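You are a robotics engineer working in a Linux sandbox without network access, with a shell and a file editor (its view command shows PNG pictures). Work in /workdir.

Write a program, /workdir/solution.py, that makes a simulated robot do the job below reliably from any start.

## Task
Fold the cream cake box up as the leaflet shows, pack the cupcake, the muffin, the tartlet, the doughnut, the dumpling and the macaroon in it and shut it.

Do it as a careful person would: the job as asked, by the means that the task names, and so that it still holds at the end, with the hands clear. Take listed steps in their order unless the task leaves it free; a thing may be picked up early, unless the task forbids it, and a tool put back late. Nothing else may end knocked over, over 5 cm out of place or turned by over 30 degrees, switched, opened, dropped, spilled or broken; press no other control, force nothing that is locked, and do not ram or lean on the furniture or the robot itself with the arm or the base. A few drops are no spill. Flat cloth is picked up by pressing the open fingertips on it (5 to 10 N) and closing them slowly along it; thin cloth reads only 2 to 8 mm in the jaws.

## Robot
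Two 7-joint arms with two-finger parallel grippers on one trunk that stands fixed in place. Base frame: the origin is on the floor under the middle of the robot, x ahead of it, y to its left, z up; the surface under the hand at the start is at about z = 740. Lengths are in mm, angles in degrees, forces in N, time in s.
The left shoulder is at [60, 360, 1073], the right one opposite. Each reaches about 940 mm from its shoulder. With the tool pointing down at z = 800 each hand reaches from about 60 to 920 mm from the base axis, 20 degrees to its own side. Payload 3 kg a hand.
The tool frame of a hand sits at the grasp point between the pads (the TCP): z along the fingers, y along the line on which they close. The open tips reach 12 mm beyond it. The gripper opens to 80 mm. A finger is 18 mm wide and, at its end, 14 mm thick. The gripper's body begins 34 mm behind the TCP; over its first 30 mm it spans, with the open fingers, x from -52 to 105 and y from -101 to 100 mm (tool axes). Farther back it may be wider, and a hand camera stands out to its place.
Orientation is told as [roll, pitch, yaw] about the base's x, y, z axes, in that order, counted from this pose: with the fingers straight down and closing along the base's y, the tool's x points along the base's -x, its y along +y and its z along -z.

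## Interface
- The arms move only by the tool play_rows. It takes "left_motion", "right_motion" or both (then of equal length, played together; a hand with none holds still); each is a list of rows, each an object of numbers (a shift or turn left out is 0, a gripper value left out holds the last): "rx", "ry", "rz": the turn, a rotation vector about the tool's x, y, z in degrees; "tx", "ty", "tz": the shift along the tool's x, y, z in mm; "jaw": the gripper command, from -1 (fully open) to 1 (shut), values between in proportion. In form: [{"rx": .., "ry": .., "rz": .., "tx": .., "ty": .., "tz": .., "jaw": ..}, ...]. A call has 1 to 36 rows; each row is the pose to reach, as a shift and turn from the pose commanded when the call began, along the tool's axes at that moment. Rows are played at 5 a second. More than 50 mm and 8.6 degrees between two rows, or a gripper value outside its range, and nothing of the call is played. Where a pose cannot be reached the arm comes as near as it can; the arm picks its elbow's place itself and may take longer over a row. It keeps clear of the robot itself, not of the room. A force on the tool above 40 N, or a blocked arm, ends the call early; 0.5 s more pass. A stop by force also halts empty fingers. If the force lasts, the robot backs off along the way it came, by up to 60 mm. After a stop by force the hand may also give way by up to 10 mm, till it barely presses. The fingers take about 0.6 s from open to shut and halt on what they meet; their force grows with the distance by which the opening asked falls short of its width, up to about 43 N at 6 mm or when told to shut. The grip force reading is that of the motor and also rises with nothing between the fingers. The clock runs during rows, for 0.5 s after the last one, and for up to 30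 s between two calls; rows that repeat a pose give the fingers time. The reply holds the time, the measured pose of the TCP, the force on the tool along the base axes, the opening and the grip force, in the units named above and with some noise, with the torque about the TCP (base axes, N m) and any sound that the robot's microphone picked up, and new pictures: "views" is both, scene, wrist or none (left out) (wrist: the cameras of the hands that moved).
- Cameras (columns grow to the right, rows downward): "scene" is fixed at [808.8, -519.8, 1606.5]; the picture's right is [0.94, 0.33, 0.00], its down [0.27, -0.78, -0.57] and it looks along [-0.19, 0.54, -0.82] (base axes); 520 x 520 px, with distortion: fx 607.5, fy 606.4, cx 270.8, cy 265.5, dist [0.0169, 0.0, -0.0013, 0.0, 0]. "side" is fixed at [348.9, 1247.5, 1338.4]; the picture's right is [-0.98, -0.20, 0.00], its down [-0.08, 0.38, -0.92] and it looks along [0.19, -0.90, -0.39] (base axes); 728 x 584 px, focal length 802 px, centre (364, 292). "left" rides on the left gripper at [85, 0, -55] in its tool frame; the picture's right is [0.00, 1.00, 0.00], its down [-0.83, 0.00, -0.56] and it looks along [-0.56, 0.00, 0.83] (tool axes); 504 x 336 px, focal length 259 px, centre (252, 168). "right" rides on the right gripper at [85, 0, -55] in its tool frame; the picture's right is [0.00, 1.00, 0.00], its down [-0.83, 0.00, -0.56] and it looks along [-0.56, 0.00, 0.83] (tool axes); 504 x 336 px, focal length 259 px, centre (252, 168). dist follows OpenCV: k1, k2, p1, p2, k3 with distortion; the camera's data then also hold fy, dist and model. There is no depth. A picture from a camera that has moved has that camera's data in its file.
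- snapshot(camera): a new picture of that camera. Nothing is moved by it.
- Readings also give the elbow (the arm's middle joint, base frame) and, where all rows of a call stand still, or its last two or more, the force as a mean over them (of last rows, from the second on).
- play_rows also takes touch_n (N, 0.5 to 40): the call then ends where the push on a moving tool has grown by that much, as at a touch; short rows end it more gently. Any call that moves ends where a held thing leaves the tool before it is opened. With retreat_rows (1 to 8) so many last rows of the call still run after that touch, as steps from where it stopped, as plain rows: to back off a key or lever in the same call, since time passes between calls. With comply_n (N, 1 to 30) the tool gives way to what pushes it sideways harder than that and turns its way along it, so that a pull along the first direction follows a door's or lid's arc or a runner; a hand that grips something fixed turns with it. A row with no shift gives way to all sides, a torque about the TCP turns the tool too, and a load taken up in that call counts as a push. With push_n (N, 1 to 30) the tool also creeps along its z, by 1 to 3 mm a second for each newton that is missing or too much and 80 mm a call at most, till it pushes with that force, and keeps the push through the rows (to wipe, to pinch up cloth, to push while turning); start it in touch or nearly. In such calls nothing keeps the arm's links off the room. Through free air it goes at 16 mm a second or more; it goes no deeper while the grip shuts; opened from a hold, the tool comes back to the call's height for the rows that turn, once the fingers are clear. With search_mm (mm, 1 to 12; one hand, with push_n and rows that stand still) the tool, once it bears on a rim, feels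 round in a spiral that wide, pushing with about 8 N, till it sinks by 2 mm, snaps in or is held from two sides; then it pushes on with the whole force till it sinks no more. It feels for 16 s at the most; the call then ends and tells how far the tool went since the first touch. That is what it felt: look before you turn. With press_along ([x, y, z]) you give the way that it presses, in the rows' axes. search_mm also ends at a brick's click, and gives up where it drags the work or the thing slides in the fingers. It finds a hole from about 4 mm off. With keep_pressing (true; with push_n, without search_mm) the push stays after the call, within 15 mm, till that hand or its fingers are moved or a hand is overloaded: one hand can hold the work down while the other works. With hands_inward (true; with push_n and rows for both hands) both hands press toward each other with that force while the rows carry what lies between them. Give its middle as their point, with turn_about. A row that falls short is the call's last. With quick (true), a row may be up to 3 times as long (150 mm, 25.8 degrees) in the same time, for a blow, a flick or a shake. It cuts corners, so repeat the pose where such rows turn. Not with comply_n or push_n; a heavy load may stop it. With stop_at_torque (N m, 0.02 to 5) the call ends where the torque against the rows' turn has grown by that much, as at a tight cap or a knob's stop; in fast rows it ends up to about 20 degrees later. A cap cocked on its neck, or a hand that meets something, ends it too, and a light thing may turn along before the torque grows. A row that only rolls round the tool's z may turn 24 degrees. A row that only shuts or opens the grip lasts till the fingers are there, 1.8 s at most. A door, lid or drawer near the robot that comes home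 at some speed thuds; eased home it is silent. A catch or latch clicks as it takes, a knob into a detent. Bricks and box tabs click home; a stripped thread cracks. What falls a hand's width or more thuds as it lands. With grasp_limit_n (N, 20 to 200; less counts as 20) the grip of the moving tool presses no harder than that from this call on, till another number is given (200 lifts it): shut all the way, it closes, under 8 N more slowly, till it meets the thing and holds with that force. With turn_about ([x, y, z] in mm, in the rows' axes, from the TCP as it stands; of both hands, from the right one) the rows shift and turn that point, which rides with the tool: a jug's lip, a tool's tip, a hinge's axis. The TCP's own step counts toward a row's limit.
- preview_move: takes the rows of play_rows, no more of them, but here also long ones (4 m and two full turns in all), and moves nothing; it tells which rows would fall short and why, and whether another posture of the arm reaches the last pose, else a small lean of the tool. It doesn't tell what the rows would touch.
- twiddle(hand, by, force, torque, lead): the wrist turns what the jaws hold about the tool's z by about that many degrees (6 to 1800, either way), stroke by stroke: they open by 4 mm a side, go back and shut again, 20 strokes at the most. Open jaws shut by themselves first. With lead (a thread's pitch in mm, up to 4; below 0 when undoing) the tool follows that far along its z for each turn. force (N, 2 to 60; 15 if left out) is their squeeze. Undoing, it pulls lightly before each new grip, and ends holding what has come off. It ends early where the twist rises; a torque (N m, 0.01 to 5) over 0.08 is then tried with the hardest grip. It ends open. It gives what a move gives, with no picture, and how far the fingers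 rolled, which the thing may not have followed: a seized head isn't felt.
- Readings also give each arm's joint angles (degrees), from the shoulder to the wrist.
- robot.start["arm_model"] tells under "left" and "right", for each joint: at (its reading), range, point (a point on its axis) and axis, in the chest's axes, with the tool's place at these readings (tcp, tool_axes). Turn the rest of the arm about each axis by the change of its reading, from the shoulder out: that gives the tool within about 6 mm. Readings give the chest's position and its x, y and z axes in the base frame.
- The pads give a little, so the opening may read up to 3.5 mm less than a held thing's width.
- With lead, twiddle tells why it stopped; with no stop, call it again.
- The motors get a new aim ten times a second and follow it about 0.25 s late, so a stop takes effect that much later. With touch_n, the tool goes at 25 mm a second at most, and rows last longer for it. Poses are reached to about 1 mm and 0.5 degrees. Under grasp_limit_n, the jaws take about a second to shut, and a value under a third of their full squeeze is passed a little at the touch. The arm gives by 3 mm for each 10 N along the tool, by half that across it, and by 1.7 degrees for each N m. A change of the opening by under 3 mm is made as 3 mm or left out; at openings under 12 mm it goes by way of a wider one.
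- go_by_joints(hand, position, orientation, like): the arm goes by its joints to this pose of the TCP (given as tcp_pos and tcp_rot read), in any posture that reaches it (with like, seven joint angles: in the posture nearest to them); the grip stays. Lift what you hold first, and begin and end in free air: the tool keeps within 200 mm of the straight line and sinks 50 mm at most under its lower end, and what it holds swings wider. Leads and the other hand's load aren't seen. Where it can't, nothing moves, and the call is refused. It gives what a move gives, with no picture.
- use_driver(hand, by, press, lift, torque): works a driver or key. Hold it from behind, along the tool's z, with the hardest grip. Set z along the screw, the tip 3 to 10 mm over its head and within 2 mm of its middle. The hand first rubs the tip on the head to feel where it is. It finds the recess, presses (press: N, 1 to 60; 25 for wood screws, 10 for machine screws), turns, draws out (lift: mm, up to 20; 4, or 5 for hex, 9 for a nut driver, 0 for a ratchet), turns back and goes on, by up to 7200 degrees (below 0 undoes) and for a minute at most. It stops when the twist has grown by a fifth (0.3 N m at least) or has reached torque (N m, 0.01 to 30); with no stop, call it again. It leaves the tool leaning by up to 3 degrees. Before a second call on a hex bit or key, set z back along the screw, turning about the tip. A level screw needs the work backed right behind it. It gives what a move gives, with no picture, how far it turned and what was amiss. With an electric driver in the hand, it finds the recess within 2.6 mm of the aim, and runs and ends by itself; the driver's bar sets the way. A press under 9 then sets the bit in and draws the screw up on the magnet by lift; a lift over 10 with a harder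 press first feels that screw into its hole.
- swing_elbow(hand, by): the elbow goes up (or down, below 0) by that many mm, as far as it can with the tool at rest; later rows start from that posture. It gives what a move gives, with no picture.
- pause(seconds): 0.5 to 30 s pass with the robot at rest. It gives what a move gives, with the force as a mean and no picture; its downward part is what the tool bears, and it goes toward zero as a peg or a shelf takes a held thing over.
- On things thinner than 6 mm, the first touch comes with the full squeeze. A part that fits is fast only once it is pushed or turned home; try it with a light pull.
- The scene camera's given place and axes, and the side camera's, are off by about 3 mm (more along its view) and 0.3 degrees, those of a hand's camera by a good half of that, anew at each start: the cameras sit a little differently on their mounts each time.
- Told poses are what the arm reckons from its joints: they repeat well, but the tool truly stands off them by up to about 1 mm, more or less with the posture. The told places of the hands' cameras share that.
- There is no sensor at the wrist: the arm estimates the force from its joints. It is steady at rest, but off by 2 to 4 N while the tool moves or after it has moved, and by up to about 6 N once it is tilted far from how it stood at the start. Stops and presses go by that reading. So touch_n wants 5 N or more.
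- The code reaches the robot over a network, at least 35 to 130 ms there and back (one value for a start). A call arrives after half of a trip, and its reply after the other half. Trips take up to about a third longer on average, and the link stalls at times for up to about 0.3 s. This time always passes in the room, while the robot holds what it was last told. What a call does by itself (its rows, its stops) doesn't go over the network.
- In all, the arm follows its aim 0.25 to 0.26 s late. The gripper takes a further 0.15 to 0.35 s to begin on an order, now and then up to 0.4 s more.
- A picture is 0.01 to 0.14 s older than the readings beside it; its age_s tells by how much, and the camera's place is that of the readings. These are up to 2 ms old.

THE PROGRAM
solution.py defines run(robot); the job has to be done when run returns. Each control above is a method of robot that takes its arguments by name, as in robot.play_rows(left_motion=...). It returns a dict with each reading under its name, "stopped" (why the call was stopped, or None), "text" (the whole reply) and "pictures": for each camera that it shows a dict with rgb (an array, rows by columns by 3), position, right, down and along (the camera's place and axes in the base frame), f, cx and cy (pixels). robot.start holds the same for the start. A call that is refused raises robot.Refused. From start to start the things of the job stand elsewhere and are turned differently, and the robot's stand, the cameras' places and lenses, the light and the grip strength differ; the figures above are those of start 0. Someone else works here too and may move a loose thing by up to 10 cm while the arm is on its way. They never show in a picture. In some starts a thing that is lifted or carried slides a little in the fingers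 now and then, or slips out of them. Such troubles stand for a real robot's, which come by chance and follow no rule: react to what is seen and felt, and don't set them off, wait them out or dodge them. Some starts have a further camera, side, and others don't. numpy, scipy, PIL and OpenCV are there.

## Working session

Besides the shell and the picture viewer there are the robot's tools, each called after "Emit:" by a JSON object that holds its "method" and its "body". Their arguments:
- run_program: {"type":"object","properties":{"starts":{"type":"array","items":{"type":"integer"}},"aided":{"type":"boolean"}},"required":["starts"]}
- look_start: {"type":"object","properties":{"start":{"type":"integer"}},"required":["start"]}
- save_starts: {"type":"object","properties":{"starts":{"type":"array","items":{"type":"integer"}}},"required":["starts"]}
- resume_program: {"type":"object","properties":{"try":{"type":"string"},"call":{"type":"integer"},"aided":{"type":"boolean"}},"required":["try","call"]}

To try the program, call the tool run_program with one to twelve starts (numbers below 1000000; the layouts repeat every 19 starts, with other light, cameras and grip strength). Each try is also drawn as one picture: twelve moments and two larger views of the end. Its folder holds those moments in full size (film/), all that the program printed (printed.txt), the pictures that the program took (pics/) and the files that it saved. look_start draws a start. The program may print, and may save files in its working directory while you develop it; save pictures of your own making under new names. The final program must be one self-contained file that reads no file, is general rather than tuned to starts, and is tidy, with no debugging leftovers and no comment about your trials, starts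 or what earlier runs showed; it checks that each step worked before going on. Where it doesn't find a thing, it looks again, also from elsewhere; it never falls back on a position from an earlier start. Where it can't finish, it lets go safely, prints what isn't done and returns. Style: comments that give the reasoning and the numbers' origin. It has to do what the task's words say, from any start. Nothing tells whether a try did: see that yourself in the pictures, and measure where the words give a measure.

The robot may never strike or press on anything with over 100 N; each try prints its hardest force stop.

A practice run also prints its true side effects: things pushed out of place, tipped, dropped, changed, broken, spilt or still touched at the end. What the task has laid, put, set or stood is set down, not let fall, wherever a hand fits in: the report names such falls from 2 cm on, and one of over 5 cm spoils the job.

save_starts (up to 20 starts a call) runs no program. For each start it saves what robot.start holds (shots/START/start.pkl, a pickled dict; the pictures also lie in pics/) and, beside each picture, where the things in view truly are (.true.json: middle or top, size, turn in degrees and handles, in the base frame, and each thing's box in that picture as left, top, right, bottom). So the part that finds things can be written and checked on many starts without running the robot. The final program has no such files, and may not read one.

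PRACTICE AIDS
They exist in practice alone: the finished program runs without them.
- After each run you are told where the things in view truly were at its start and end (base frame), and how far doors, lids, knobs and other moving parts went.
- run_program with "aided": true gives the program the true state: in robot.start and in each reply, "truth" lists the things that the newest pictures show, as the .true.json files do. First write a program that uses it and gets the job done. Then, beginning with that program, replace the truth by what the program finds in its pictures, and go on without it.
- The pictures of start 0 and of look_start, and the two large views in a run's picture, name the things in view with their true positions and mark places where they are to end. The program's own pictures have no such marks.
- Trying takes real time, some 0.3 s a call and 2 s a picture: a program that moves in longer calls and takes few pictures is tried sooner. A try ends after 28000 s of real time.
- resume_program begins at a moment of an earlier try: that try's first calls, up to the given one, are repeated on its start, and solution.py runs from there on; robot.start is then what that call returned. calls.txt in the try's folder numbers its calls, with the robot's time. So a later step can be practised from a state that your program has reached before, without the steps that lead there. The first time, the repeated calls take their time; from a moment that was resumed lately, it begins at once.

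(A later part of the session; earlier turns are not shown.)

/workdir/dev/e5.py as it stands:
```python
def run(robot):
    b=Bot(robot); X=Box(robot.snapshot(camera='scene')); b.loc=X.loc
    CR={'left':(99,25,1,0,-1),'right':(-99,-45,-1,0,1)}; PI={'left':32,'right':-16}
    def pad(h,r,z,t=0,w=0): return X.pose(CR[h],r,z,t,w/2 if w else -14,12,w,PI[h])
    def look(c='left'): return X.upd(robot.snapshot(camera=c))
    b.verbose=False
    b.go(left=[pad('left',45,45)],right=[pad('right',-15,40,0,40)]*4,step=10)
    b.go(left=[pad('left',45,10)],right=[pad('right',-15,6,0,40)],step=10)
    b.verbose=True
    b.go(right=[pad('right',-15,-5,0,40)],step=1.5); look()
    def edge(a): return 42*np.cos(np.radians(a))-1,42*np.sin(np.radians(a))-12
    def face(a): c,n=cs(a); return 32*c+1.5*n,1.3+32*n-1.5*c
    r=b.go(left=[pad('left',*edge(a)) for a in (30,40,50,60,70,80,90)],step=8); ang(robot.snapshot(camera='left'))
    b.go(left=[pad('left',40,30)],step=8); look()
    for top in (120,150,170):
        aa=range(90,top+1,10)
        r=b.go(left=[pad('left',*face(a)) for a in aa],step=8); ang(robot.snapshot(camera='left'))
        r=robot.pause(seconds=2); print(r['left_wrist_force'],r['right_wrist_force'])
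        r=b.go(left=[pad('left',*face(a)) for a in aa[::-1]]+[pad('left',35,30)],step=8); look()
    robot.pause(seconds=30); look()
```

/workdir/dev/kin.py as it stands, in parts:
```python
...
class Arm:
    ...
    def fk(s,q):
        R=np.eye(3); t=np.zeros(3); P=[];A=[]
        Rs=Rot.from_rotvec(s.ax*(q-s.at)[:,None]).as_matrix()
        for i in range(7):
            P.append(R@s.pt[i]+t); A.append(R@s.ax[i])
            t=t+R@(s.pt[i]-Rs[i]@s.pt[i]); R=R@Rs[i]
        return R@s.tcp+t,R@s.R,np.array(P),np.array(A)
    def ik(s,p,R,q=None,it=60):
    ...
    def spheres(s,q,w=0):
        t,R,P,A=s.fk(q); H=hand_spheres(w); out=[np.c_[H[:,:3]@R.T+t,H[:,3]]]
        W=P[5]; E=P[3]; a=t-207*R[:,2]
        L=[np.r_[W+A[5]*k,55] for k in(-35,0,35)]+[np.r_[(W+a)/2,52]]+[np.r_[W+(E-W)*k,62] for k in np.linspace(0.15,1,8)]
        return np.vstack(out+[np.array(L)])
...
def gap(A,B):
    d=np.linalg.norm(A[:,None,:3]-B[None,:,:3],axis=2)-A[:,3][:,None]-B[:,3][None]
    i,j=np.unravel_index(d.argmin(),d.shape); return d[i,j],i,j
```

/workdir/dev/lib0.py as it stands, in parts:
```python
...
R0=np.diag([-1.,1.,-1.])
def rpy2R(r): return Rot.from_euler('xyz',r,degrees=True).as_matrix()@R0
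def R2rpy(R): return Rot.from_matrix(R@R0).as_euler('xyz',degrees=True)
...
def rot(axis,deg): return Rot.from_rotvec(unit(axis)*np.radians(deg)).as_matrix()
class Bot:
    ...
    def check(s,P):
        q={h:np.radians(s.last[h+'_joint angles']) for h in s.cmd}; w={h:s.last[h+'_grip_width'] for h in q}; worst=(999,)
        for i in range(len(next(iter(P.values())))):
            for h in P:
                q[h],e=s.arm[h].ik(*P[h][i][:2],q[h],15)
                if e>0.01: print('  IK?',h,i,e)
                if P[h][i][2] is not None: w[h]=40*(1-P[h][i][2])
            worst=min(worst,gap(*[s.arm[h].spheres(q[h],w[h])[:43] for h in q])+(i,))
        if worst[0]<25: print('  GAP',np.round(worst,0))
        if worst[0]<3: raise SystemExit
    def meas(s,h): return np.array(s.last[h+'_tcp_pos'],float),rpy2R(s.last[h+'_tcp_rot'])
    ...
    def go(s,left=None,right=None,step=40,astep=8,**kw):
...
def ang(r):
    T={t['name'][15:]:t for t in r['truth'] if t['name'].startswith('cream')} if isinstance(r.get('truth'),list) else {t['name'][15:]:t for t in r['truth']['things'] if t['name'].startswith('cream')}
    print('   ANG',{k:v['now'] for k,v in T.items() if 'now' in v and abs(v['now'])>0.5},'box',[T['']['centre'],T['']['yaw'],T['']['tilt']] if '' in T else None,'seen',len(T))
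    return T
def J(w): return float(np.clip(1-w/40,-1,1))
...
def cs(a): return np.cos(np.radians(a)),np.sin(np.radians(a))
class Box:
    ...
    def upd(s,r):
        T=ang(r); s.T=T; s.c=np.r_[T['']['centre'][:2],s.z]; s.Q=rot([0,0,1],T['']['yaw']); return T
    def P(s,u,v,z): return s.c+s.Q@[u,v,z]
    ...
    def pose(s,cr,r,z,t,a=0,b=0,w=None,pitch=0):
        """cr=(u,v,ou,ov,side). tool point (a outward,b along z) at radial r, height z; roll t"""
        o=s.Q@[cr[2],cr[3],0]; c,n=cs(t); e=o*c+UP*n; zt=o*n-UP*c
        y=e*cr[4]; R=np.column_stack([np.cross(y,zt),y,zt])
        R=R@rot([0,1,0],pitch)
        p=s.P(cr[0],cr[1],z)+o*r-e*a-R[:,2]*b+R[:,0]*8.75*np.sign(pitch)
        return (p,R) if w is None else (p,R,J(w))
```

Emit:
{"method": "resume_program", "body": {"try": "runs/020_start4", "call": 22, "aided": true}}

```text
start 4: the program ran to its end; ended at 118 s after 26 calls; force stops 0; side effects: order box is still touched; picture: runs/022_start4/film.png
truly, at the start (base frame, mm): cream cake box middle [584.0, 150.0, 741.0], turned 0.0 degrees; cupcake middle [466.0, -120.0, 754.0], turned 124.0 degrees; cream cake box inside top [584.0, 152.0, 743.0], turned 0.0 degrees; muffin middle [565.0, -83.0, 755.0], turned 15.0 degrees; tartlet middle [477.0, -211.0, 752.0], turned -88.0 degrees; doughnut middle [648.0, -83.0, 754.0], turned 21.0 degrees; dumpling middle [593.0, -291.0, 755.0], turned -113.0 degrees; macaroon middle [612.0, -189.0, 755.0], turned -29.0 degrees; cream cake box left side middle [463.0, 151.0, 741.0], turned to 0.0 degrees (shut 90.0, open 0.0); cream cake box back wall middle [584.0, 249.0, 741.0], turned to -0.0 degrees (shut 90.0, open 0.0); cream cake box left back ear middle [464.0, 249.0, 741.0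], turned to 0.0 degrees (shut 90.0, open 0.0); cream cake box front wall middle [583.0, 52.0, 741.0], turned to -0.0 degrees (shut 90.0, open 0.0); cream cake box left front ear middle [463.0, 51.0, 741.0], turned to -0.0 degrees (shut 90.0, open 0.0); cream cake box wall top middle [583.0, 27.0, 741.0], turned to -0.0 degrees (shut 90.0, open 0.0); cream cake box right side middle [704.0, 150.0, 741.0], turned to 0.0 degrees (shut 90.0, open 0.0); cream cake box inner wall middle [583.0, 3.0, 741.0], turned to 0.0 degrees (shut 90.0, open 0.0)
truly, at the end (base frame, mm): cream cake box middle [568.0, 152.0, 741.0], turned 1.0 degrees; cupcake middle [466.0, -120.0, 754.0], turned 124.0 degrees; cream cake box inside top [568.0, 154.0, 743.0], turned 1.0 degrees; tartlet middle [477.0, -211.0, 752.0], turned -88.0 degrees; dumpling middle [593.0, -291.0, 755.0], turned -113.0 degrees; macaroon middle [612.0, -189.0, 755.0], turned -29.0 degrees; cream cake box right side middle [669.0, 154.0, 763.0], turned to 86.3 degrees (shut 90.0, open 0.0); cream cake box left side middle [448.0, 150.0, 747.0], turned to 15.7 degrees (shut 90.0, open 0.0); cream cake box left front ear middle [450.0, 50.0, 747.0], turned to -0.2 degrees (shut 90.0, open 0.0); cream cake box right back ear middle [676.0, 250.0, 762.0], turned to -21.2 degrees (shut 90.0, open 0.0); cream cake box front wall middle [570.0, 54.0, 741.0], turned to 0.0 degrees (shut 90.0, open 0.0); cream cake box wall top middle [570.0, 29.0, 742.0], turned to 0.0 degrees (shut 90.0, open 0.0); cream cake box inner wall middle [571.0, 5.0, 742.0], turned to 0.1 degrees (shut 90.0, open 0.0); cream cake box right front ear middle [680.0, 56.0, 762.0], turned to -21.8 degrees (shut 90.0, open 0.0); cream cake box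 left back ear middle [447.0, 248.0, 747.0], turned to -0.0 degrees (shut 90.0, open 0.0); cream cake box back wall middle [567.0, 250.0, 741.0], turned to 0.0 degrees (shut 90.0, open 0.0)
truly, parts that move: cream cake box left side turns from 90 (shut) to 0 (open) degrees: 0 at the start, 0 to 44.9 on the way, 15.7 at the end; cream cake box back wall turns from 90 (shut) to 0 (open) degrees: -0 at the start, -0.2 to -0 on the way, 0 at the end; cream cake box left back ear turns from 90 (shut) to 0 (open) degrees: 0 at the start, 0 to 0 on the way, -0 at the end; cream cake box front wall turns from 90 (shut) to 0 (open) degrees: -0 at the start, -0 to 0.2 on the way, 0 at the end; cream cake box left front ear turns from 90 (shut) to 0 (open) degrees: -0 at the start, -0.2 to -0 on the way, -0.2 at the end; cream cake box wall top turns from 90 (shut) to 0 (open) degrees: -0 at the start, -0 to -0 on the way, 0 at the end; cream cake box right side turns from 90 (shut) to 0 (open) degrees: 0 at the start, 0 to 151.8 on the way, 86.3 at the end; cream cake box inner wall turns from 90 (shut) to 0 (open) degrees: 0 at the start, 0 to 0.1 on the way, 0.1 at the end
   ANG {'right side': 32.7, 'left side': 15.6} box [[568.0, 151.0, 742.0], 1.0, 0] seen 12
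r 58.7 [-63.5 -39.4  16.7] e [0.5 0.5 7.8] 0.2 F [-3.4, -5.2, 17.2] w 40.3
   ANG {'right side': 32.7, 'left side': 15.6} box [[568.0, 151.0, 741.0], 1.0, 0] seen 12
l 60.9 [112.9  24.9  44.9] e [0.8 1.  0.1] 0.1 F [2.0, -0.4, -0.1] w 0.0
   ANG {'right side': 91.4, 'left side': 15.6} box [[568.0, 152.0, 741.0], 1.0, 0] seen 12
l 62.8 [153.1  24.1  45.6] e [0.1 0.2 0.8] 0.2 F [-1.4, -2.0, 1.7] w 0.0
   ANG {'right side': 44.3, 'left side': 15.6} box [[568.0, 152.0, 741.0], 1.0, 0] seen 12
l 65.0 [99.2 24.4 47.9] e [0.9 0.4 3.3] 0.1 F [-0.8, -1.4, 5.0] w 0.0
   ANG {'right side': 113.8, 'left side': 15.6} box [[568.0, 152.0, 741.0], 1.0, 0] seen 12
[-0.5, -1.5, 4.9] [-3.2, -4.8, 16.9]
l 70.0 [147.9  24.6  45.3] e [-0.2  0.7  0.5] 0.2 F [-2.0, -0.9, 0.1] w 0.0
   ANG {'right side': 62.8, 'left side': 15.6} box [[568.0, 152.0, 741.0], 1.0, 0] seen 12
l 72.8 [88.1 24.2 38.4] e [2.1 0.3 5. ] 0.2 F [3.9, 0.0, 8.0] w 0.0
   ANG {'right side': 137.0, 'left side': 15.6, 'right back ear': -4.0, 'right front ear': -4.0} box [[568.0, 152.0, 741.0], 1.0, 0] seen 12
[3.2, 0.2, 7.4] [-3.1, -4.6, 16.9]
l 78.4 [148.1  24.2  45.4] e [0.1 0.3 0.6] 0.2 F [-2.5, -1.7, 2.0] w 0.0
   ANG {'right side': 77.6, 'left side': 15.6, 'right back ear': -0.8, 'right front ear': -0.8} box [[568.0, 152.0, 741.0], 1.0, 0] seen 12
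l 81.6 [84.7 24.6 33.9] e [ 3.   0.7 10.8] 0.1 F [0.2, -2.0, 22.2] w 0.0
   ANG {'right side': 143.6, 'left side': 15.6, 'right back ear': -17.7, 'right front ear': -17.7} box [[568.0, 152.0, 741.0], 1.0, 0] seen 12
[-2.2, -1.7, 16.3] [-2.4, -3.0, 16.3]
l 87.6 [148.1  24.1  45.8] e [0.1 0.2 1. ] 0.2 F [-2.3, -0.9, 0.4] w 0.0
   ANG {'right side': 86.3, 'left side': 15.6, 'right back ear': -21.2, 'right front ear': -21.8} box [[568.0, 152.0, 741.0], 1.0, 0] seen 12
   ANG {'right side': 86.3, 'left side': 15.7, 'right back ear': -21.2, 'right front ear': -21.8} box [[568.0, 152.0, 741.0], 1.0, 0] seen 12
```

```bash
cd /workdir && python - <<'EOF'
s=open('dev/e5.py').read()
i=s.index("    b.go(left=[pad('left',40,30)]")
s=s[:i]+'''    import time
    for hold in (0,5,10,30,60):
        aa=range(90,141,10)
        r=b.go(left=[pad('left',*face(a)) for a in aa],step=8); ang(robot.snapshot(camera='left'))
        t0=time.time()
        while hold>0:
            r=robot.pause(seconds=min(hold,30)); hold-=30
        print(r['left_wrist_force'],time.time()-t0); b.verbose=False
        r=b.go(left=[pad('left',*face(a)) for a in aa[::-1]]+[pad('left',35,30)],step=8); look()
    robot.pause(seconds=30); look()
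'''
open('dev/e5.py','w').write(s)
EOF
cat dev/kin.py dev/lib0.py dev/e5.py > solution.py
```

```text
(no output)
```

Emit:
{"method": "resume_program", "body": {"try": "runs/020_start4", "call": 22, "aided": true}}

```text
start 4: the program ran to its end; ended at 226 s after 34 calls; force stops 0; side effects: order box is still touched; picture: runs/023_start4/film.png
truly, at the start (base frame, mm): cream cake box middle [584.0, 150.0, 741.0], turned 0.0 degrees; cupcake middle [466.0, -120.0, 754.0], turned 124.0 degrees; cream cake box inside top [584.0, 152.0, 743.0], turned 0.0 degrees; muffin middle [565.0, -83.0, 755.0], turned 15.0 degrees; tartlet middle [477.0, -211.0, 752.0], turned -88.0 degrees; doughnut middle [648.0, -83.0, 754.0], turned 21.0 degrees; dumpling middle [593.0, -291.0, 755.0], turned -113.0 degrees; macaroon middle [612.0, -189.0, 755.0], turned -29.0 degrees; cream cake box left side middle [463.0, 151.0, 741.0], turned to 0.0 degrees (shut 90.0, open 0.0); cream cake box back wall middle [584.0, 249.0, 741.0], turned to -0.0 degrees (shut 90.0, open 0.0); cream cake box left back ear middle [464.0, 249.0, 741.0], turned to 0.0 degrees (shut 90.0, open 0.0); cream cake box front wall middle [583.0, 52.0, 741.0], turned to -0.0 degrees (shut 90.0, open 0.0); cream cake box left front ear middle [463.0, 51.0, 741.0], turned to -0.0 degrees (shut 90.0, open 0.0); cream cake box wall top middle [583.0, 27.0, 741.0], turned to -0.0 degrees (shut 90.0, open 0.0); cream cake box right side middle [704.0, 150.0, 741.0], turned to 0.0 degrees (shut 90.0, open 0.0); cream cake box inner wall middle [583.0, 3.0, 741.0], turned to 0.0 degrees (shut 90.0, open 0.0)
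truly, at the end (base frame, mm): cream cake box middle [568.0, 153.0, 741.0], turned 1.0 degrees; cupcake middle [466.0, -120.0, 754.0], turned 124.0 degrees; cream cake box inside top [568.0, 154.0, 743.0], turned 1.0 degrees; tartlet middle [477.0, -211.0, 752.0], turned -88.0 degrees; dumpling middle [593.0, -291.0, 755.0], turned -113.0 degrees; macaroon middle [612.0, -189.0, 755.0], turned -29.0 degrees; cream cake box right side middle [670.0, 155.0, 763.0], turned to 80.3 degrees (shut 90.0, open 0.0); cream cake box left side middle [448.0, 150.0, 747.0], turned to 15.7 degrees (shut 90.0, open 0.0); cream cake box left front ear middle [451.0, 49.0, 747.0], turned to -0.2 degrees (shut 90.0, open 0.0); cream cake box front wall middle [570.0, 55.0, 742.0], turned to 0.0 degrees (shut 90.0, open 0.0); cream cake box right back ear middle [668.0, 253.0, 762.0], turned to -1.4 degrees (shut 90.0, open 0.0); cream cake box wall top middle [571.0, 30.0, 742.0], turned to 0.0 degrees (shut 90.0, open 0.0); cream cake box inner wall middle [571.0, 5.0, 742.0], turned to 0.1 degrees (shut 90.0, open 0.0); cream cake box right front ear middle [673.0, 55.0, 763.0], turned to -1.4 degrees (shut 90.0, open 0.0); cream cake box left back ear middle [446.0, 247.0, 747.0], turned to -0.0 degrees (shut 90.0, open 0.0); cream cake box back wall middle [565.0, 251.0, 741.0], turned to 0.0 degrees (shut 90.0, open 0.0)
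truly, parts that move: cream cake box left side turns from 90 (shut) to 0 (open) degrees: 0 at the start, 0 to 44.9 on the way, 15.7 at the end; cream cake box back wall turns from 90 (shut) to 0 (open) degrees: -0 at the start, -0.2 to -0 on the way, 0 at the end; cream cake box left back ear turns from 90 (shut) to 0 (open) degrees: 0 at the start, 0 to 0 on the way, -0 at the end; cream cake box front wall turns from 90 (shut) to 0 (open) degrees: -0 at the start, -0 to 0.2 on the way, 0 at the end; cream cake box left front ear turns from 90 (shut) to 0 (open) degrees: -0 at the start, -0.2 to -0 on the way, -0.2 at the end; cream cake box wall top turns from 90 (shut) to 0 (open) degrees: -0 at the start, -0 to -0 on the way, 0 at the end; cream cake box right side turns from 90 (shut) to 0 (open) degrees: 0 at the start, 0 to 135.1 on the way, 80.3 at the end; cream cake box inner wall turns from 90 (shut) to 0 (open) degrees: 0 at the start, 0 to 0.1 on the way, 0.1 at the end
   ANG {'right side': 32.7, 'left side': 15.6} box [[568.0, 151.0, 742.0], 1.0, 0] seen 12
r 58.7 [-63.5 -39.4  16.7] e [0.5 0.5 7.8] 0.2 F [-3.4, -5.2, 17.2] w 40.3
   ANG {'right side': 32.7, 'left side': 15.6} box [[568.0, 151.0, 741.0], 1.0, 0] seen 12
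l 60.9 [112.9  24.9  44.9] e [0.8 1.  0.1] 0.1 F [2.0, -0.4, -0.1] w 0.0
   ANG {'right side': 91.4, 'left side': 15.6} box [[568.0, 152.0, 741.0], 1.0, 0] seen 12
l 62.7 [90.6 25.1 39.3] e [1.1 1.2 1.5] 0.3 F [4.2, -1.2, 1.9] w 0.0
   ANG {'right side': 133.7, 'left side': 15.6} box [[567.0, 152.0, 741.0], 1.0, 0] seen 12
[4.2, -1.2, 1.9] 4.76837158203125e-06
   ANG {'right side': 67.8, 'left side': 15.6} box [[567.0, 152.0, 741.0], 1.0, 0] seen 12
   ANG {'right side': 134.1, 'left side': 15.6} box [[567.0, 152.0, 741.0], 1.0, 0] seen 12
[0.2, -3.5, 4.5] 6.437234163284302
   ANG {'right side': 78.6, 'left side': 15.6} box [[567.0, 152.0, 741.0], 1.0, 0] seen 12
   ANG {'right side': 134.8, 'left side': 15.6, 'right back ear': -0.8, 'right front ear': -0.8} box [[567.0, 152.0, 741.0], 1.0, 0] seen 12
[1.5, -1.0, 4.0] 12.393244743347168
   ANG {'right side': 80.4, 'left side': 15.6, 'right back ear': -1.4, 'right front ear': -1.4} box [[567.0, 152.0, 741.0], 1.0, 0] seen 12
   ANG {'right side': 135.0, 'left side': 15.6, 'right back ear': -1.4, 'right front ear': -1.4} box [[567.0, 152.0, 741.0], 1.0, 0] seen 12
[0.0, -0.7, 4.9] 37.77734875679016
   ANG {'right side': 80.4, 'left side': 15.7, 'right back ear': -1.4, 'right front ear': -1.4} box [[567.0, 153.0, 741.0], 1.0, 0] seen 12
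   ANG {'right side': 135.0, 'left side': 15.7, 'right back ear': -1.5, 'right front ear': -1.5} box [[567.0, 153.0, 741.0], 1.0, 0] seen 12
[0.4, -2.1, 4.8] 81.2593605518341
   ANG {'right side': 80.4, 'left side': 15.7, 'right back ear': -1.4, 'right front ear': -1.4} box [[567.0, 153.0, 741.0], 1.0, 0] seen 12
   ANG {'right side': 80.3, 'left side': 15.7, 'right back ear': -1.4, 'right front ear': -1.4} box [[568.0, 153.0, 741.0], 1.0, 0] seen 12
```

```bash
cd /workdir
cat > dev/e6.py <<'EOF'
def run(robot):
    b=Bot(robot); X=Box(robot.snapshot(camera='scene')); b.loc=X.loc
    def tip(sg,r,z,lean):
        R=X.Q@rot([0,1,0],sg*lean)@R0
        return (X.P(sg*(99+r),sg*5,z)-R@[sg*8.75,0,12],R,J(40))
    def look(c='left'): return X.upd(robot.snapshot(camera=c))
    def both(*way,**k): return b.go(left=[tip(1,*w) for w in way],right=[tip(-1,*w) for w in way],**k)
    b.verbose=False
    b.go(left=[tip(1,48,100,-2)])
    b.go(right=[tip(-1,48,100,-2)])
    both((48,8,-2),(48,8,-2),step=25)
    b.verbose=True
    both((48,-1.5,-2),step=1.5)
    both((35,-2,-2),step=1.5)
    def arc(a,ov,dz): c,n=cs(a); return 42*c-ov,max(42*n-dz,-1.5)
    r=both(*[arc(a,7,2)+(-2,) for a in (6,14,24,34,42,42,42)],views='scene'); look()
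    both((38,22,-2),(48,12,-2),(48,1,-2),step=4); look()
    both((36,1,-2),step=2); look()
    def face(a): c,n=cs(a); return 32*c+1.5*n,1.3+32*n-1.5*c
    r=both(*[arc(a,o,11)+(l,) for a,o,l in ((20,5,-2),(30,5,-2),(40,4,0),(50,3,0),(60,2,0),(70,1,0),(80,1,0),(90,1,0))],step=8); look()
    r=both(*[face(a)+((a-90)*0.35,) for a in (100,110,120,130,140)],step=8,views='both'); look()
    robot.pause(seconds=5)
    r=both(*[face(a)+((a-90)*0.35,) for a in (120,100)],(25,35,0),step=10); look()
EOF
cat dev/kin.py dev/lib0.py dev/e6.py > solution.py
```

```text
(no output)
```

Emit:
{"method": "run_program", "body": {"starts": [4], "aided": true}}

```text
start 4: the program ran to its end; ended at 32 s after 19 calls; force stops 0; side effects: none; picture: runs/024_start4/film.png
truly, at the start (base frame, mm): cream cake box middle [584.0, 150.0, 741.0], turned 0.0 degrees; cupcake middle [466.0, -120.0, 754.0], turned 124.0 degrees; cream cake box inside top [584.0, 152.0, 743.0], turned 0.0 degrees; muffin middle [565.0, -83.0, 755.0], turned 15.0 degrees; tartlet middle [477.0, -211.0, 752.0], turned -88.0 degrees; doughnut middle [648.0, -83.0, 754.0], turned 21.0 degrees; dumpling middle [593.0, -291.0, 755.0], turned -113.0 degrees; macaroon middle [612.0, -189.0, 755.0], turned -29.0 degrees; cream cake box left side middle [463.0, 151.0, 741.0], turned to 0.0 degrees (shut 90.0, open 0.0); cream cake box back wall middle [584.0, 249.0, 741.0], turned to -0.0 degrees (shut 90.0, open 0.0); cream cake box left back ear middle [464.0, 249.0, 741.0], turned to 0.0 degrees (shut 90.0, open 0.0); cream cake box front wall middle [583.0, 52.0, 741.0], turned to -0.0 degrees (shut 90.0, open 0.0); cream cake box left front ear middle [463.0, 51.0, 741.0], turned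 to -0.0 degrees (shut 90.0, open 0.0); cream cake box wall top middle [583.0, 27.0, 741.0], turned to -0.0 degrees (shut 90.0, open 0.0); cream cake box right side middle [704.0, 150.0, 741.0], turned to 0.0 degrees (shut 90.0, open 0.0); cream cake box inner wall middle [583.0, 3.0, 741.0], turned to 0.0 degrees (shut 90.0, open 0.0)
truly, at the end (base frame, mm): cream cake box middle [587.0, 158.0, 742.0], turned 1.0 degrees; cupcake middle [466.0, -120.0, 754.0], turned 124.0 degrees; cream cake box inside top [587.0, 159.0, 743.0], turned 1.0 degrees; muffin middle [565.0, -83.0, 755.0], turned 15.0 degrees; tartlet middle [477.0, -211.0, 752.0], turned -88.0 degrees; doughnut middle [648.0, -83.0, 754.0], turned 21.0 degrees; dumpling middle [593.0, -291.0, 755.0], turned -113.0 degrees; macaroon middle [612.0, -189.0, 755.0], turned -29.0 degrees; cream cake box right side middle [708.0, 160.0, 742.0], turned to 0.2 degrees (shut 90.0, open 0.0); cream cake box left side middle [466.0, 155.0, 742.0], turned to 0.4 degrees (shut 90.0, open 0.0); cream cake box right back ear middle [705.0, 258.0, 742.0], turned to 0.9 degrees (shut 90.0, open 0.0); cream cake box left front ear middle [469.0, 55.0, 742.0], turned to 0.1 degrees (shut 90.0, open 0.0); cream cake box left back ear middle [464.0, 253.0, 742.0], turned to 1.3 degrees (shut 90.0, open 0.0); cream cake box right front ear middle [710.0, 60.0, 742.0], turned to 0.1 degrees (shut 90.0, open 0.0); cream cake box back wall middle [585.0, 256.0, 742.0], turned to -0.1 degrees (shut 90.0, open 0.0); cream cake box front wall middle [589.0, 59.0, 742.0], turned to 0.0 degrees (shut 90.0, open 0.0)
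truly, parts that move: cream cake box left side turns from 90 (shut) to 0 (open) degrees: 0 at the start, -0.7 to 0.4 on the way, 0.4 at the end; cream cake box back wall turns from 90 (shut) to 0 (open) degrees: -0 at the start, -0.2 to -0 on the way, -0.1 at the end; cream cake box left back ear turns from 90 (shut) to 0 (open) degrees: 0 at the start, 0 to 1.4 on the way, 1.3 at the end; cream cake box front wall turns from 90 (shut) to 0 (open) degrees: -0 at the start, -0 to 0.3 on the way, 0 at the end; cream cake box left front ear turns from 90 (shut) to 0 (open) degrees: -0 at the start, -0 to 0.1 on the way, 0.1 at the end; cream cake box wall top turns from 90 (shut) to 0 (open) degrees: -0 at the start, -0 to -0 on the way, -0 at the end; cream cake box right side turns from 90 (shut) to 0 (open) degrees: 0 at the start, 0 to 1 on the way, 0.2 at the end; cream cake box inner wall turns from 90 (shut) to 0 (open) degrees: 0 at the start, 0 to 0 on the way, 0 at the end
   ANG {} box [[584.0, 150.0, 741.0], 0.0, 0] seen 10
l 9.4 [155.3   4.8  12.6] e [-0.  -0.2  1.8] 0.1 F [-3.0, 0.0, 2.8] w 39.9
r 9.4 [-154.9   -5.4   11.9] e [ 0.4 -0.4  1.1] 0.2 F [-0.7, -3.5, 4.5] w 40.3
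l 11.8 [149.9   7.1  14.3] e [7.6 2.1 4. ] 1.2 F [20.2, 1.0, -0.6] w 40.3
r 11.8 [-150.3   -5.1   12.1] e [-8.  -0.1  1.8] 0.5 F [-20.6, -5.6, 8.7] w 40.3
l 14.5 [131.4   5.4  38.3] e [-0.1  0.4 -0.1] 0.2 F [-0.4, 0.3, -0.6] w 39.9
r 14.5 [-131.1   -4.9   38.3] e [ 0.4  0.1 -0.1] 0.1 F [2.9, -0.6, 0.8] w 39.9
   ANG {'left side': -0.7, 'right back ear': 1.2, 'left back ear': 1.4} box [[582.0, 152.0, 742.0], 0.0, 0] seen 10
l 17.6 [155.4   5.2  13.3] e [0.1 0.2 0. ] 0.2 F [-1.3, -1.6, -0.5] w 39.9
r 17.6 [-155.4   -5.4   13.5] e [-0.1 -0.4  0.2] 0.1 F [1.0, -2.4, 2.6] w 39.9
   ANG {'left side': -0.7, 'right back ear': 1.2, 'left back ear': 1.4} box [[582.0, 152.0, 742.0], 0.0, 0] seen 10
l 19.4 [149.3   6.6  17.2] e [6.  1.6 3.9] 0.8 F [15.3, -0.2, 0.2] w 39.9
r 19.4 [-151.2   -3.9   13.2] e [-7.9  1.1 -0.1] 0.4 F [-15.7, -2.6, 4.6] w 39.9
   ANG {'right back ear': 1.2, 'left back ear': 1.4} box [[581.0, 154.0, 744.0], 0.0, 1] seen 10
l 22.4 [106.    5.2  42.8] e [-0.8  0.2 -0.2] 0.1 F [-1.0, -0.8, -0.2] w 39.9
r 22.4 [-106.4   -5.2   42.7] e [ 0.4 -0.2 -0.3] 0.2 F [-1.7, -3.4, 1.6] w 39.9
   ANG {'right back ear': 0.9, 'left back ear': 1.3} box [[587.0, 158.0, 742.0], 1.0, 0] seen 10
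l 24.3 [87.2  4.8 32. ] e [-0.2 -0.2  0.2] 0.3 F [0.0, -0.6, 1.3] w 39.9
r 24.3 [-87.2  -5.2  31.8] e [ 0.2 -0.2 -0. ] 0.2 F [0.0, -2.2, 0.7] w 39.9
   ANG {'right back ear': 0.9, 'left back ear': 1.3} box [[587.0, 158.0, 742.0], 1.0, 0] seen 10
l 31.9 [132.8   5.5  47.1] e [0.1 0.5 0.1] 0.2 F [-0.5, -0.6, -0.6] w 39.9
r 31.9 [-133.4   -4.9   47. ] e [-0.7  0.1  0. ] 0.4 F [2.2, -1.5, 0.7] w 39.9
   ANG {'right back ear': 0.9, 'left back ear': 1.3} box [[587.0, 158.0, 742.0], 1.0, 0] seen 10
```

```bash
cd /workdir && ls runs/024_start4/film && python -c "
import cv2,glob
for f in sorted(glob.glob('runs/024_start4/film/*'))[:1]: print(cv2.imread(f).shape)"
```

```text
00_0s.png
01_0s.png
02_0s.png
03_6s.png
04_12s.png
05_15s.png
06_15s.png
07_22s.png
08_24s.png
09_30s.png
10_30s.png
11_32s.png
(400, 640, 3)
```

View /workdir/runs/024_start4/film.png

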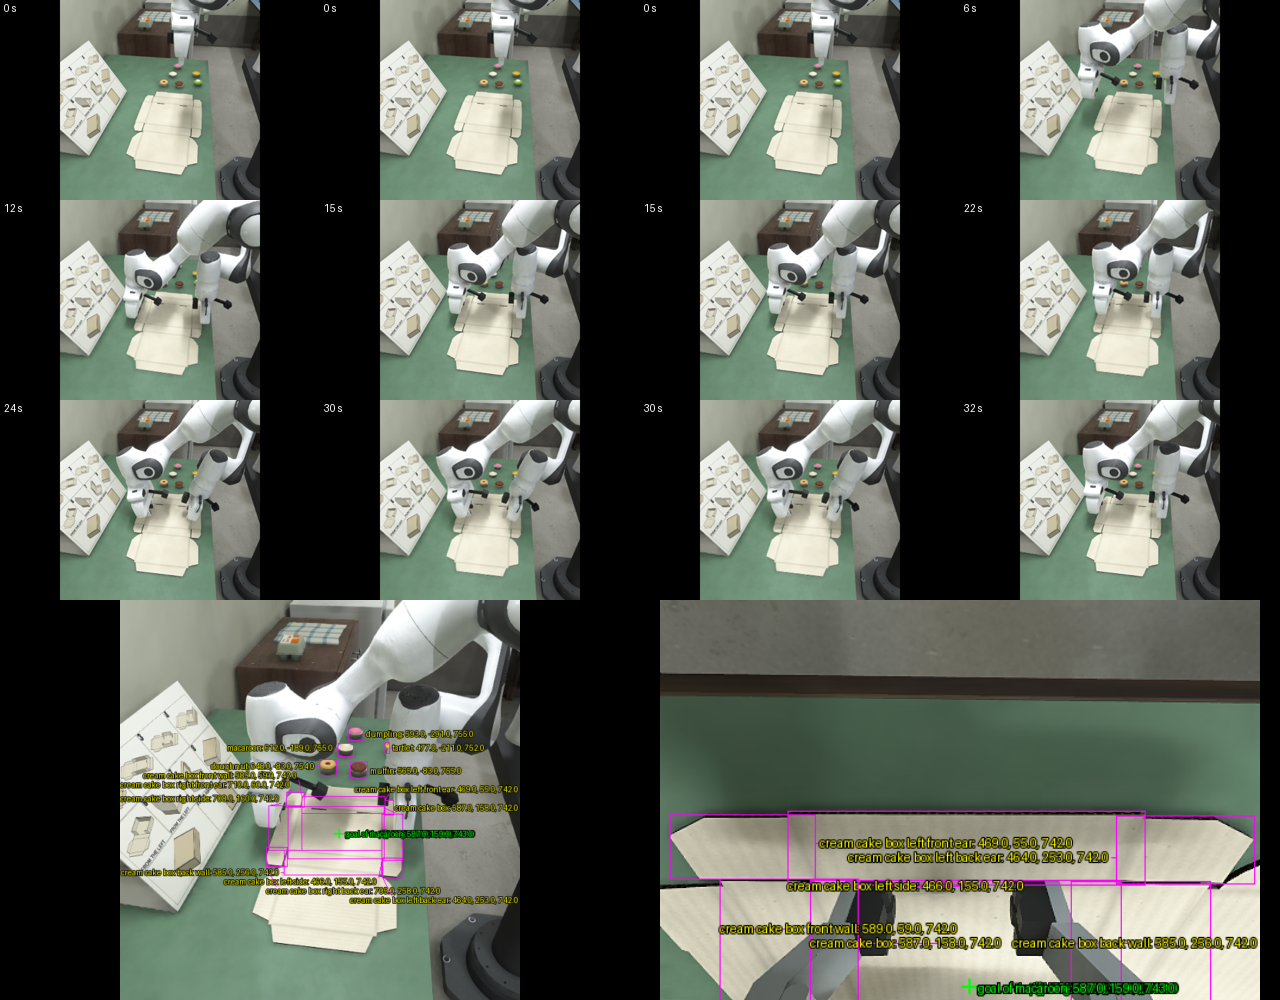

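```bash
cd /workdir
cat > dev/e6.py <<'EOF'
def run(robot):
    b=Bot(robot); X=Box(robot.snapshot(camera='scene')); b.loc=X.loc
    W=70; CR={'left':(99,15,1,0,1),'right':(-99,-15,-1,0,1)}
    def pad(h,r,z,t=None,w=W):
        if t is None: t=min(18,np.degrees(np.arcsin((z-2.5)/(W+14 if z>2.5 else W))))
        return X.pose(CR[h],r,z,t,w/2 if w else -14,12,w,-12)
    def look(c='left'): return X.upd(robot.snapshot(camera=c))
    def both(*way,**k): return b.go(left=[pad('left',*w) for w in way],right=[pad('right',*w) for w in way],**k)
    b.verbose=False
    b.go(left=[pad('left',48,100,-2)])
    b.go(right=[pad('right',48,100,-2)])
    def arc(a,ov,dz): c,n=cs(a); return 42*c-ov,max(42*n-dz,-1.5)
    for k in range(2):
        b.verbose=False; both((48,6,-2),(48,6,-2),step=25)
        both((48,-2,-2.3),step=1.5); b.verbose=True
        both((36,-2.5,-2.3),step=1.5)
        r=both(*[arc(a,o,2.5) for a,o in ((6,9),(14,12),(24,12),(34,11),(42,9))]); look()
        r=both((40,22),(50,16),step=4); T=look()
        if min(T['left side']['now'],T['right side']['now'])>12: break
    both((50,30,0),(50,30,0,0),(50,30,0,0),(50,30,0,0),(48,1,0,0),step=10)
    def face(a): c,n=cs(a); return 32*c+1.5*n,1.3+32*n-1.5*c
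    r=both(*[arc(a,o,11)+(0,0) for a,o in ((15,6),(20,6),(30,6),(40,4),(50,3),(60,2),(70,1),(80,1),(90,1))],step=5); look()
    r=both(*[face(a)+(0,0) for a in (100,110,120,130,140)],step=8,views='both'); look()
    robot.pause(seconds=5)
    r=both(*[face(a)+(0,0) for a in (120,100)],(25,35,0,0),step=10); look()
EOF
cat dev/kin.py dev/lib0.py dev/e6.py > solution.py
```

```text
(no output)
```

Emit:
{"method": "run_program", "body": {"starts": [4], "aided": true}}

```text
start 4: the program ran to its end; ended at 12 s after 6 calls; force stops 0; side effects: order box is still touched; order box right side is still touched; order box left side is still touched; picture: runs/025_start4/film.png
truly, at the start (base frame, mm): cream cake box middle [584.0, 150.0, 741.0], turned 0.0 degrees; cupcake middle [466.0, -120.0, 754.0], turned 124.0 degrees; cream cake box inside top [584.0, 152.0, 743.0], turned 0.0 degrees; muffin middle [565.0, -83.0, 755.0], turned 15.0 degrees; tartlet middle [477.0, -211.0, 752.0], turned -88.0 degrees; doughnut middle [648.0, -83.0, 754.0], turned 21.0 degrees; dumpling middle [593.0, -291.0, 755.0], turned -113.0 degrees; macaroon middle [612.0, -189.0, 755.0], turned -29.0 degrees; cream cake box left side middle [463.0, 151.0, 741.0], turned to 0.0 degrees (shut 90.0, open 0.0); cream cake box back wall middle [584.0, 249.0, 741.0], turned to -0.0 degrees (shut 90.0, open 0.0); cream cake box left back ear middle [464.0, 249.0, 741.0], turned to 0.0 degrees (shut 90.0, open 0.0); cream cake box front wall middle [583.0, 52.0, 741.0], turned to -0.0 degrees (shut 90.0, open 0.0); cream cake box left front ear middle [463.0, 51.0, 741.0], turned to -0.0 degrees (shut 90.0, open 0.0); cream cake box wall top middle [583.0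, 27.0, 741.0], turned to -0.0 degrees (shut 90.0, open 0.0); cream cake box right side middle [704.0, 150.0, 741.0], turned to 0.0 degrees (shut 90.0, open 0.0); cream cake box inner wall middle [583.0, 3.0, 741.0], turned to 0.0 degrees (shut 90.0, open 0.0)
truly, at the end (base frame, mm): cream cake box middle [584.0, 151.0, 741.0], turned 0.0 degrees; cupcake middle [466.0, -120.0, 754.0], turned 124.0 degrees; cream cake box inside top [584.0, 153.0, 743.0], turned 0.0 degrees; muffin middle [565.0, -83.0, 755.0], turned 15.0 degrees; tartlet middle [477.0, -211.0, 752.0], turned -88.0 degrees; doughnut middle [648.0, -83.0, 754.0], turned 21.0 degrees; dumpling middle [593.0, -291.0, 755.0], turned -113.0 degrees; macaroon middle [612.0, -189.0, 755.0], turned -29.0 degrees; cream cake box right side middle [704.0, 151.0, 742.0], turned to 0.4 degrees (shut 90.0, open 0.0); cream cake box left side middle [463.0, 152.0, 741.0], turned to -0.0 degrees (shut 90.0, open 0.0); cream cake box right back ear middle [704.0, 249.0, 742.0], turned to 0.0 degrees (shut 90.0, open 0.0); cream cake box left front ear middle [463.0, 51.0, 742.0], turned to 0.0 degrees (shut 90.0, open 0.0); cream cake box left back ear middle [463.0, 249.0, 742.0], turned to 0.0 degrees (shut 90.0, open 0.0); cream cake box right front ear middle [704.0, 51.0, 742.0], turned to 0.0 degrees (shut 90.0, open 0.0); cream cake box front wall middle [583.0, 53.0, 742.0], turned to 0.0 degrees (shut 90.0, open 0.0); cream cake box back wall middle [584.0, 250.0, 741.0], turned to 0.0 degrees (shut 90.0, open 0.0)
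truly, parts that move: cream cake box left side turns from 90 (shut) to 0 (open) degrees: 0 at the start, 0 to 0 on the way, -0 at the end; cream cake box back wall turns from 90 (shut) to 0 (open) degrees: -0 at the start, -0 to -0 on the way, 0 at the end; cream cake box left back ear turns from 90 (shut) to 0 (open) degrees: 0 at the start, 0 to 0 on the way, 0 at the end; cream cake box front wall turns from 90 (shut) to 0 (open) degrees: -0 at the start, -0 to -0 on the way, 0 at the end; cream cake box left front ear turns from 90 (shut) to 0 (open) degrees: -0 at the start, -0 to -0 on the way, 0 at the end; cream cake box wall top turns from 90 (shut) to 0 (open) degrees: -0 at the start, -0 to -0 on the way, -0 at the end; cream cake box right side turns from 90 (shut) to 0 (open) degrees: 0 at the start, 0 to 0.4 on the way, 0.4 at the end; cream cake box inner wall turns from 90 (shut) to 0 (open) degrees: 0 at the start, 0 to 0 on the way, 0 at the end
   ANG {} box [[584.0, 150.0, 741.0], 0.0, 0] seen 10
  GAP [15.  6.  6.  8.]
l 11.9 [105.6  10.6  15.5] e [5.  1.7 3. ] 0.7 F [11.7, -0.5, 1.0] w 71.9
r 11.9 [-106.5   -8.1   15. ] e [-5.9  0.8  2.5] 0.6 F [-17.0, -5.0, 9.5] w 71.3
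  GAP [-5.  9.  6.  4.]
```

```bash
cd /workdir && cat >> dev/kin.py <<'EOF'
def hand_boxes(w):
    h=w/2
    B=[(-31,31,-45,45,-105,-34),(-26,26,-80,80,-105,-34),(-20,20,-102,102,-110,-34),(-52,-28,-22,22,-77,-42),(72,110,-16,16,-80,-47),(30,75,-7,7,-95,-65),(-44,44,-44,44,-180,-105),(-45,0,40,80,-150,-105),(-12,12,-84,-44,-126,-105)]
    for a,b,z0,z1 in((h,h+14,-7,12),(h+5,h+22,-21,-7),(h+11,h+26,-41,-21)): B+=[(-9,9,a,b,z0,z1),(-9,9,-b,-a,z0,z1)]
    B=np.array(B,float).reshape(-1,3,2); return B.mean(2),(B[...,1]-B[...,0])/2
def hand_points(w):
    out=[]
    for c,r in zip(*hand_boxes(w)):
        g=np.stack(np.meshgrid(*[np.linspace(-1,1,int(k/6)+2) for k in r]),-1).reshape(-1,3)
        out.append(c+g[(abs(g)==1).sum(1)>=2]*r)
    return np.vstack(out)
def hand_dist(p,R,w,pts):
    c,r=hand_boxes(w); d=abs(((pts-p)@R)[:,None]-c)-r
    d=np.linalg.norm(np.maximum(d,0),axis=2)+np.minimum(d.max(2),0)
    i,j=np.unravel_index(d.argmin(),d.shape); return d[i,j],j
def hands_gap(a,b):
    x=hand_dist(*a,hand_points(b[2])@b[1].T+b[0]); y=hand_dist(*b,hand_points(a[2])@a[1].T+a[0]); return min(x[0],y[0]),x[1],y[1]
EOF
python - <<'EOF'
s=open('dev/lib0.py').read()
s=s.replace("gap(*[s.arm[h].spheres(q[h],w[h])[:43] for h in q])+(i,))","hands_gap(*[s.arm[h].fk(q[h])[:2]+(w[h],) for h in q])+(i,)); wa=min(wa,gap(*[s.arm[h].spheres(q[h])[40:] for h in q])[0])")
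s=s.replace("worst=(999,)","worst=(999,); wa=999")
s=s.replace("if worst[0]<25: print('  GAP',np.round(worst,0))","if worst[0]<15 or wa<10: print('  GAP',np.round(worst,0),'arms',round(wa))")
s=s.replace("if worst[0]<3: raise SystemExit","if worst[0]<0 and not hasattr(s.r,'fake'): raise SystemExit")
open('dev/lib0.py','w').write(s)
EOF
cat > dev/dry.py <<'EOF'
import sys,json,pickle,numpy as np
exec(open('dev/kin.py').read()); exec(open('dev/lib0.py').read())
class Fake:
    fake=True
    def __init__(s,n):
        s.start=pickle.load(open(f'shots/{n}/start.pkl','rb')); s.r=dict(s.start)
        s.r['truth']=json.load(open(f'shots/{n}/pics/000_scene.true.json'))['things']; s.r['text']=''; s.r['stopped']=None
        s.arm={h:Arm(s.start,h) for h in('left','right')}
    def snapshot(s,**k): return s.r
    def pause(s,**k): return s.r
    def play_rows(s,**k):
        for h in s.arm:
            if h+'_motion' not in k: continue
            p=np.array(s.r[h+'_tcp_pos']); R=rpy2R(s.r[h+'_tcp_rot']); q=np.radians(s.r[h+'_joint angles'])
            for w in k[h+'_motion']:
                P=p+R@[w['tx'],w['ty'],w['tz']]; S=R@Rot.from_rotvec([w['rx'],w['ry'],w['rz']],degrees=True).as_matrix()
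                q,e=s.arm[h].ik(P,S,q)
                if 'jaw' in w: s.r[h+'_grip_width']=40*(1-w['jaw'])
            s.r[h+'_tcp_pos']=P; s.r[h+'_tcp_rot']=R2rpy(S); s.r[h+'_joint angles']=np.degrees(q)
        return s.r
G={}; exec(open('solution.py').read(),G)
import builtins
G['print']=lambda *a,**k: builtins.print(*a) if a and str(a[0]).startswith(('  GAP','  IK','#')) else None
G['run'](Fake(int(sys.argv[1])))
EOF
sed -i "s/(99,15,1,0,1),'right':(-99,-15,-1,0,1)/(99,22,1,0,1),'right':(-99,-22,-1,0,1)/" dev/e6.py; cat dev/kin.py dev/lib0.py dev/e6.py > solution.py; python dev/dry.py 4
```

```text
  GAP [7. 2. 2. 8.] arms 57
  GAP [-1.  3.  3.  4.] arms -10
  GAP [-0.  1.  1.  0.] arms -12
  GAP [7. 2. 2. 8.] arms 57
  GAP [-1.  3.  3.  4.] arms -10
  GAP [-0.  1.  1.  0.] arms -12
  GAP [1. 2. 2. 4.] arms 28
  GAP [6. 2. 2. 0.] arms 34
```

```bash
cd /workdir && sed -i "s/(99,22,1,0,1),'right':(-99,-22,-1,0,1)/(99,30,1,0,1),'right':(-99,-30,-1,0,1)/; s/w,-12)/w,-14)/" dev/e6.py; cat dev/kin.py dev/lib0.py dev/e6.py > solution.py; python dev/dry.py 4
```

```text
  GAP [14.  3.  3.  4.] arms 9
  GAP [15.  1.  1.  0.] arms 8
  GAP [14.  3.  3.  4.] arms 8
  GAP [15.  1.  1.  0.] arms 8
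```

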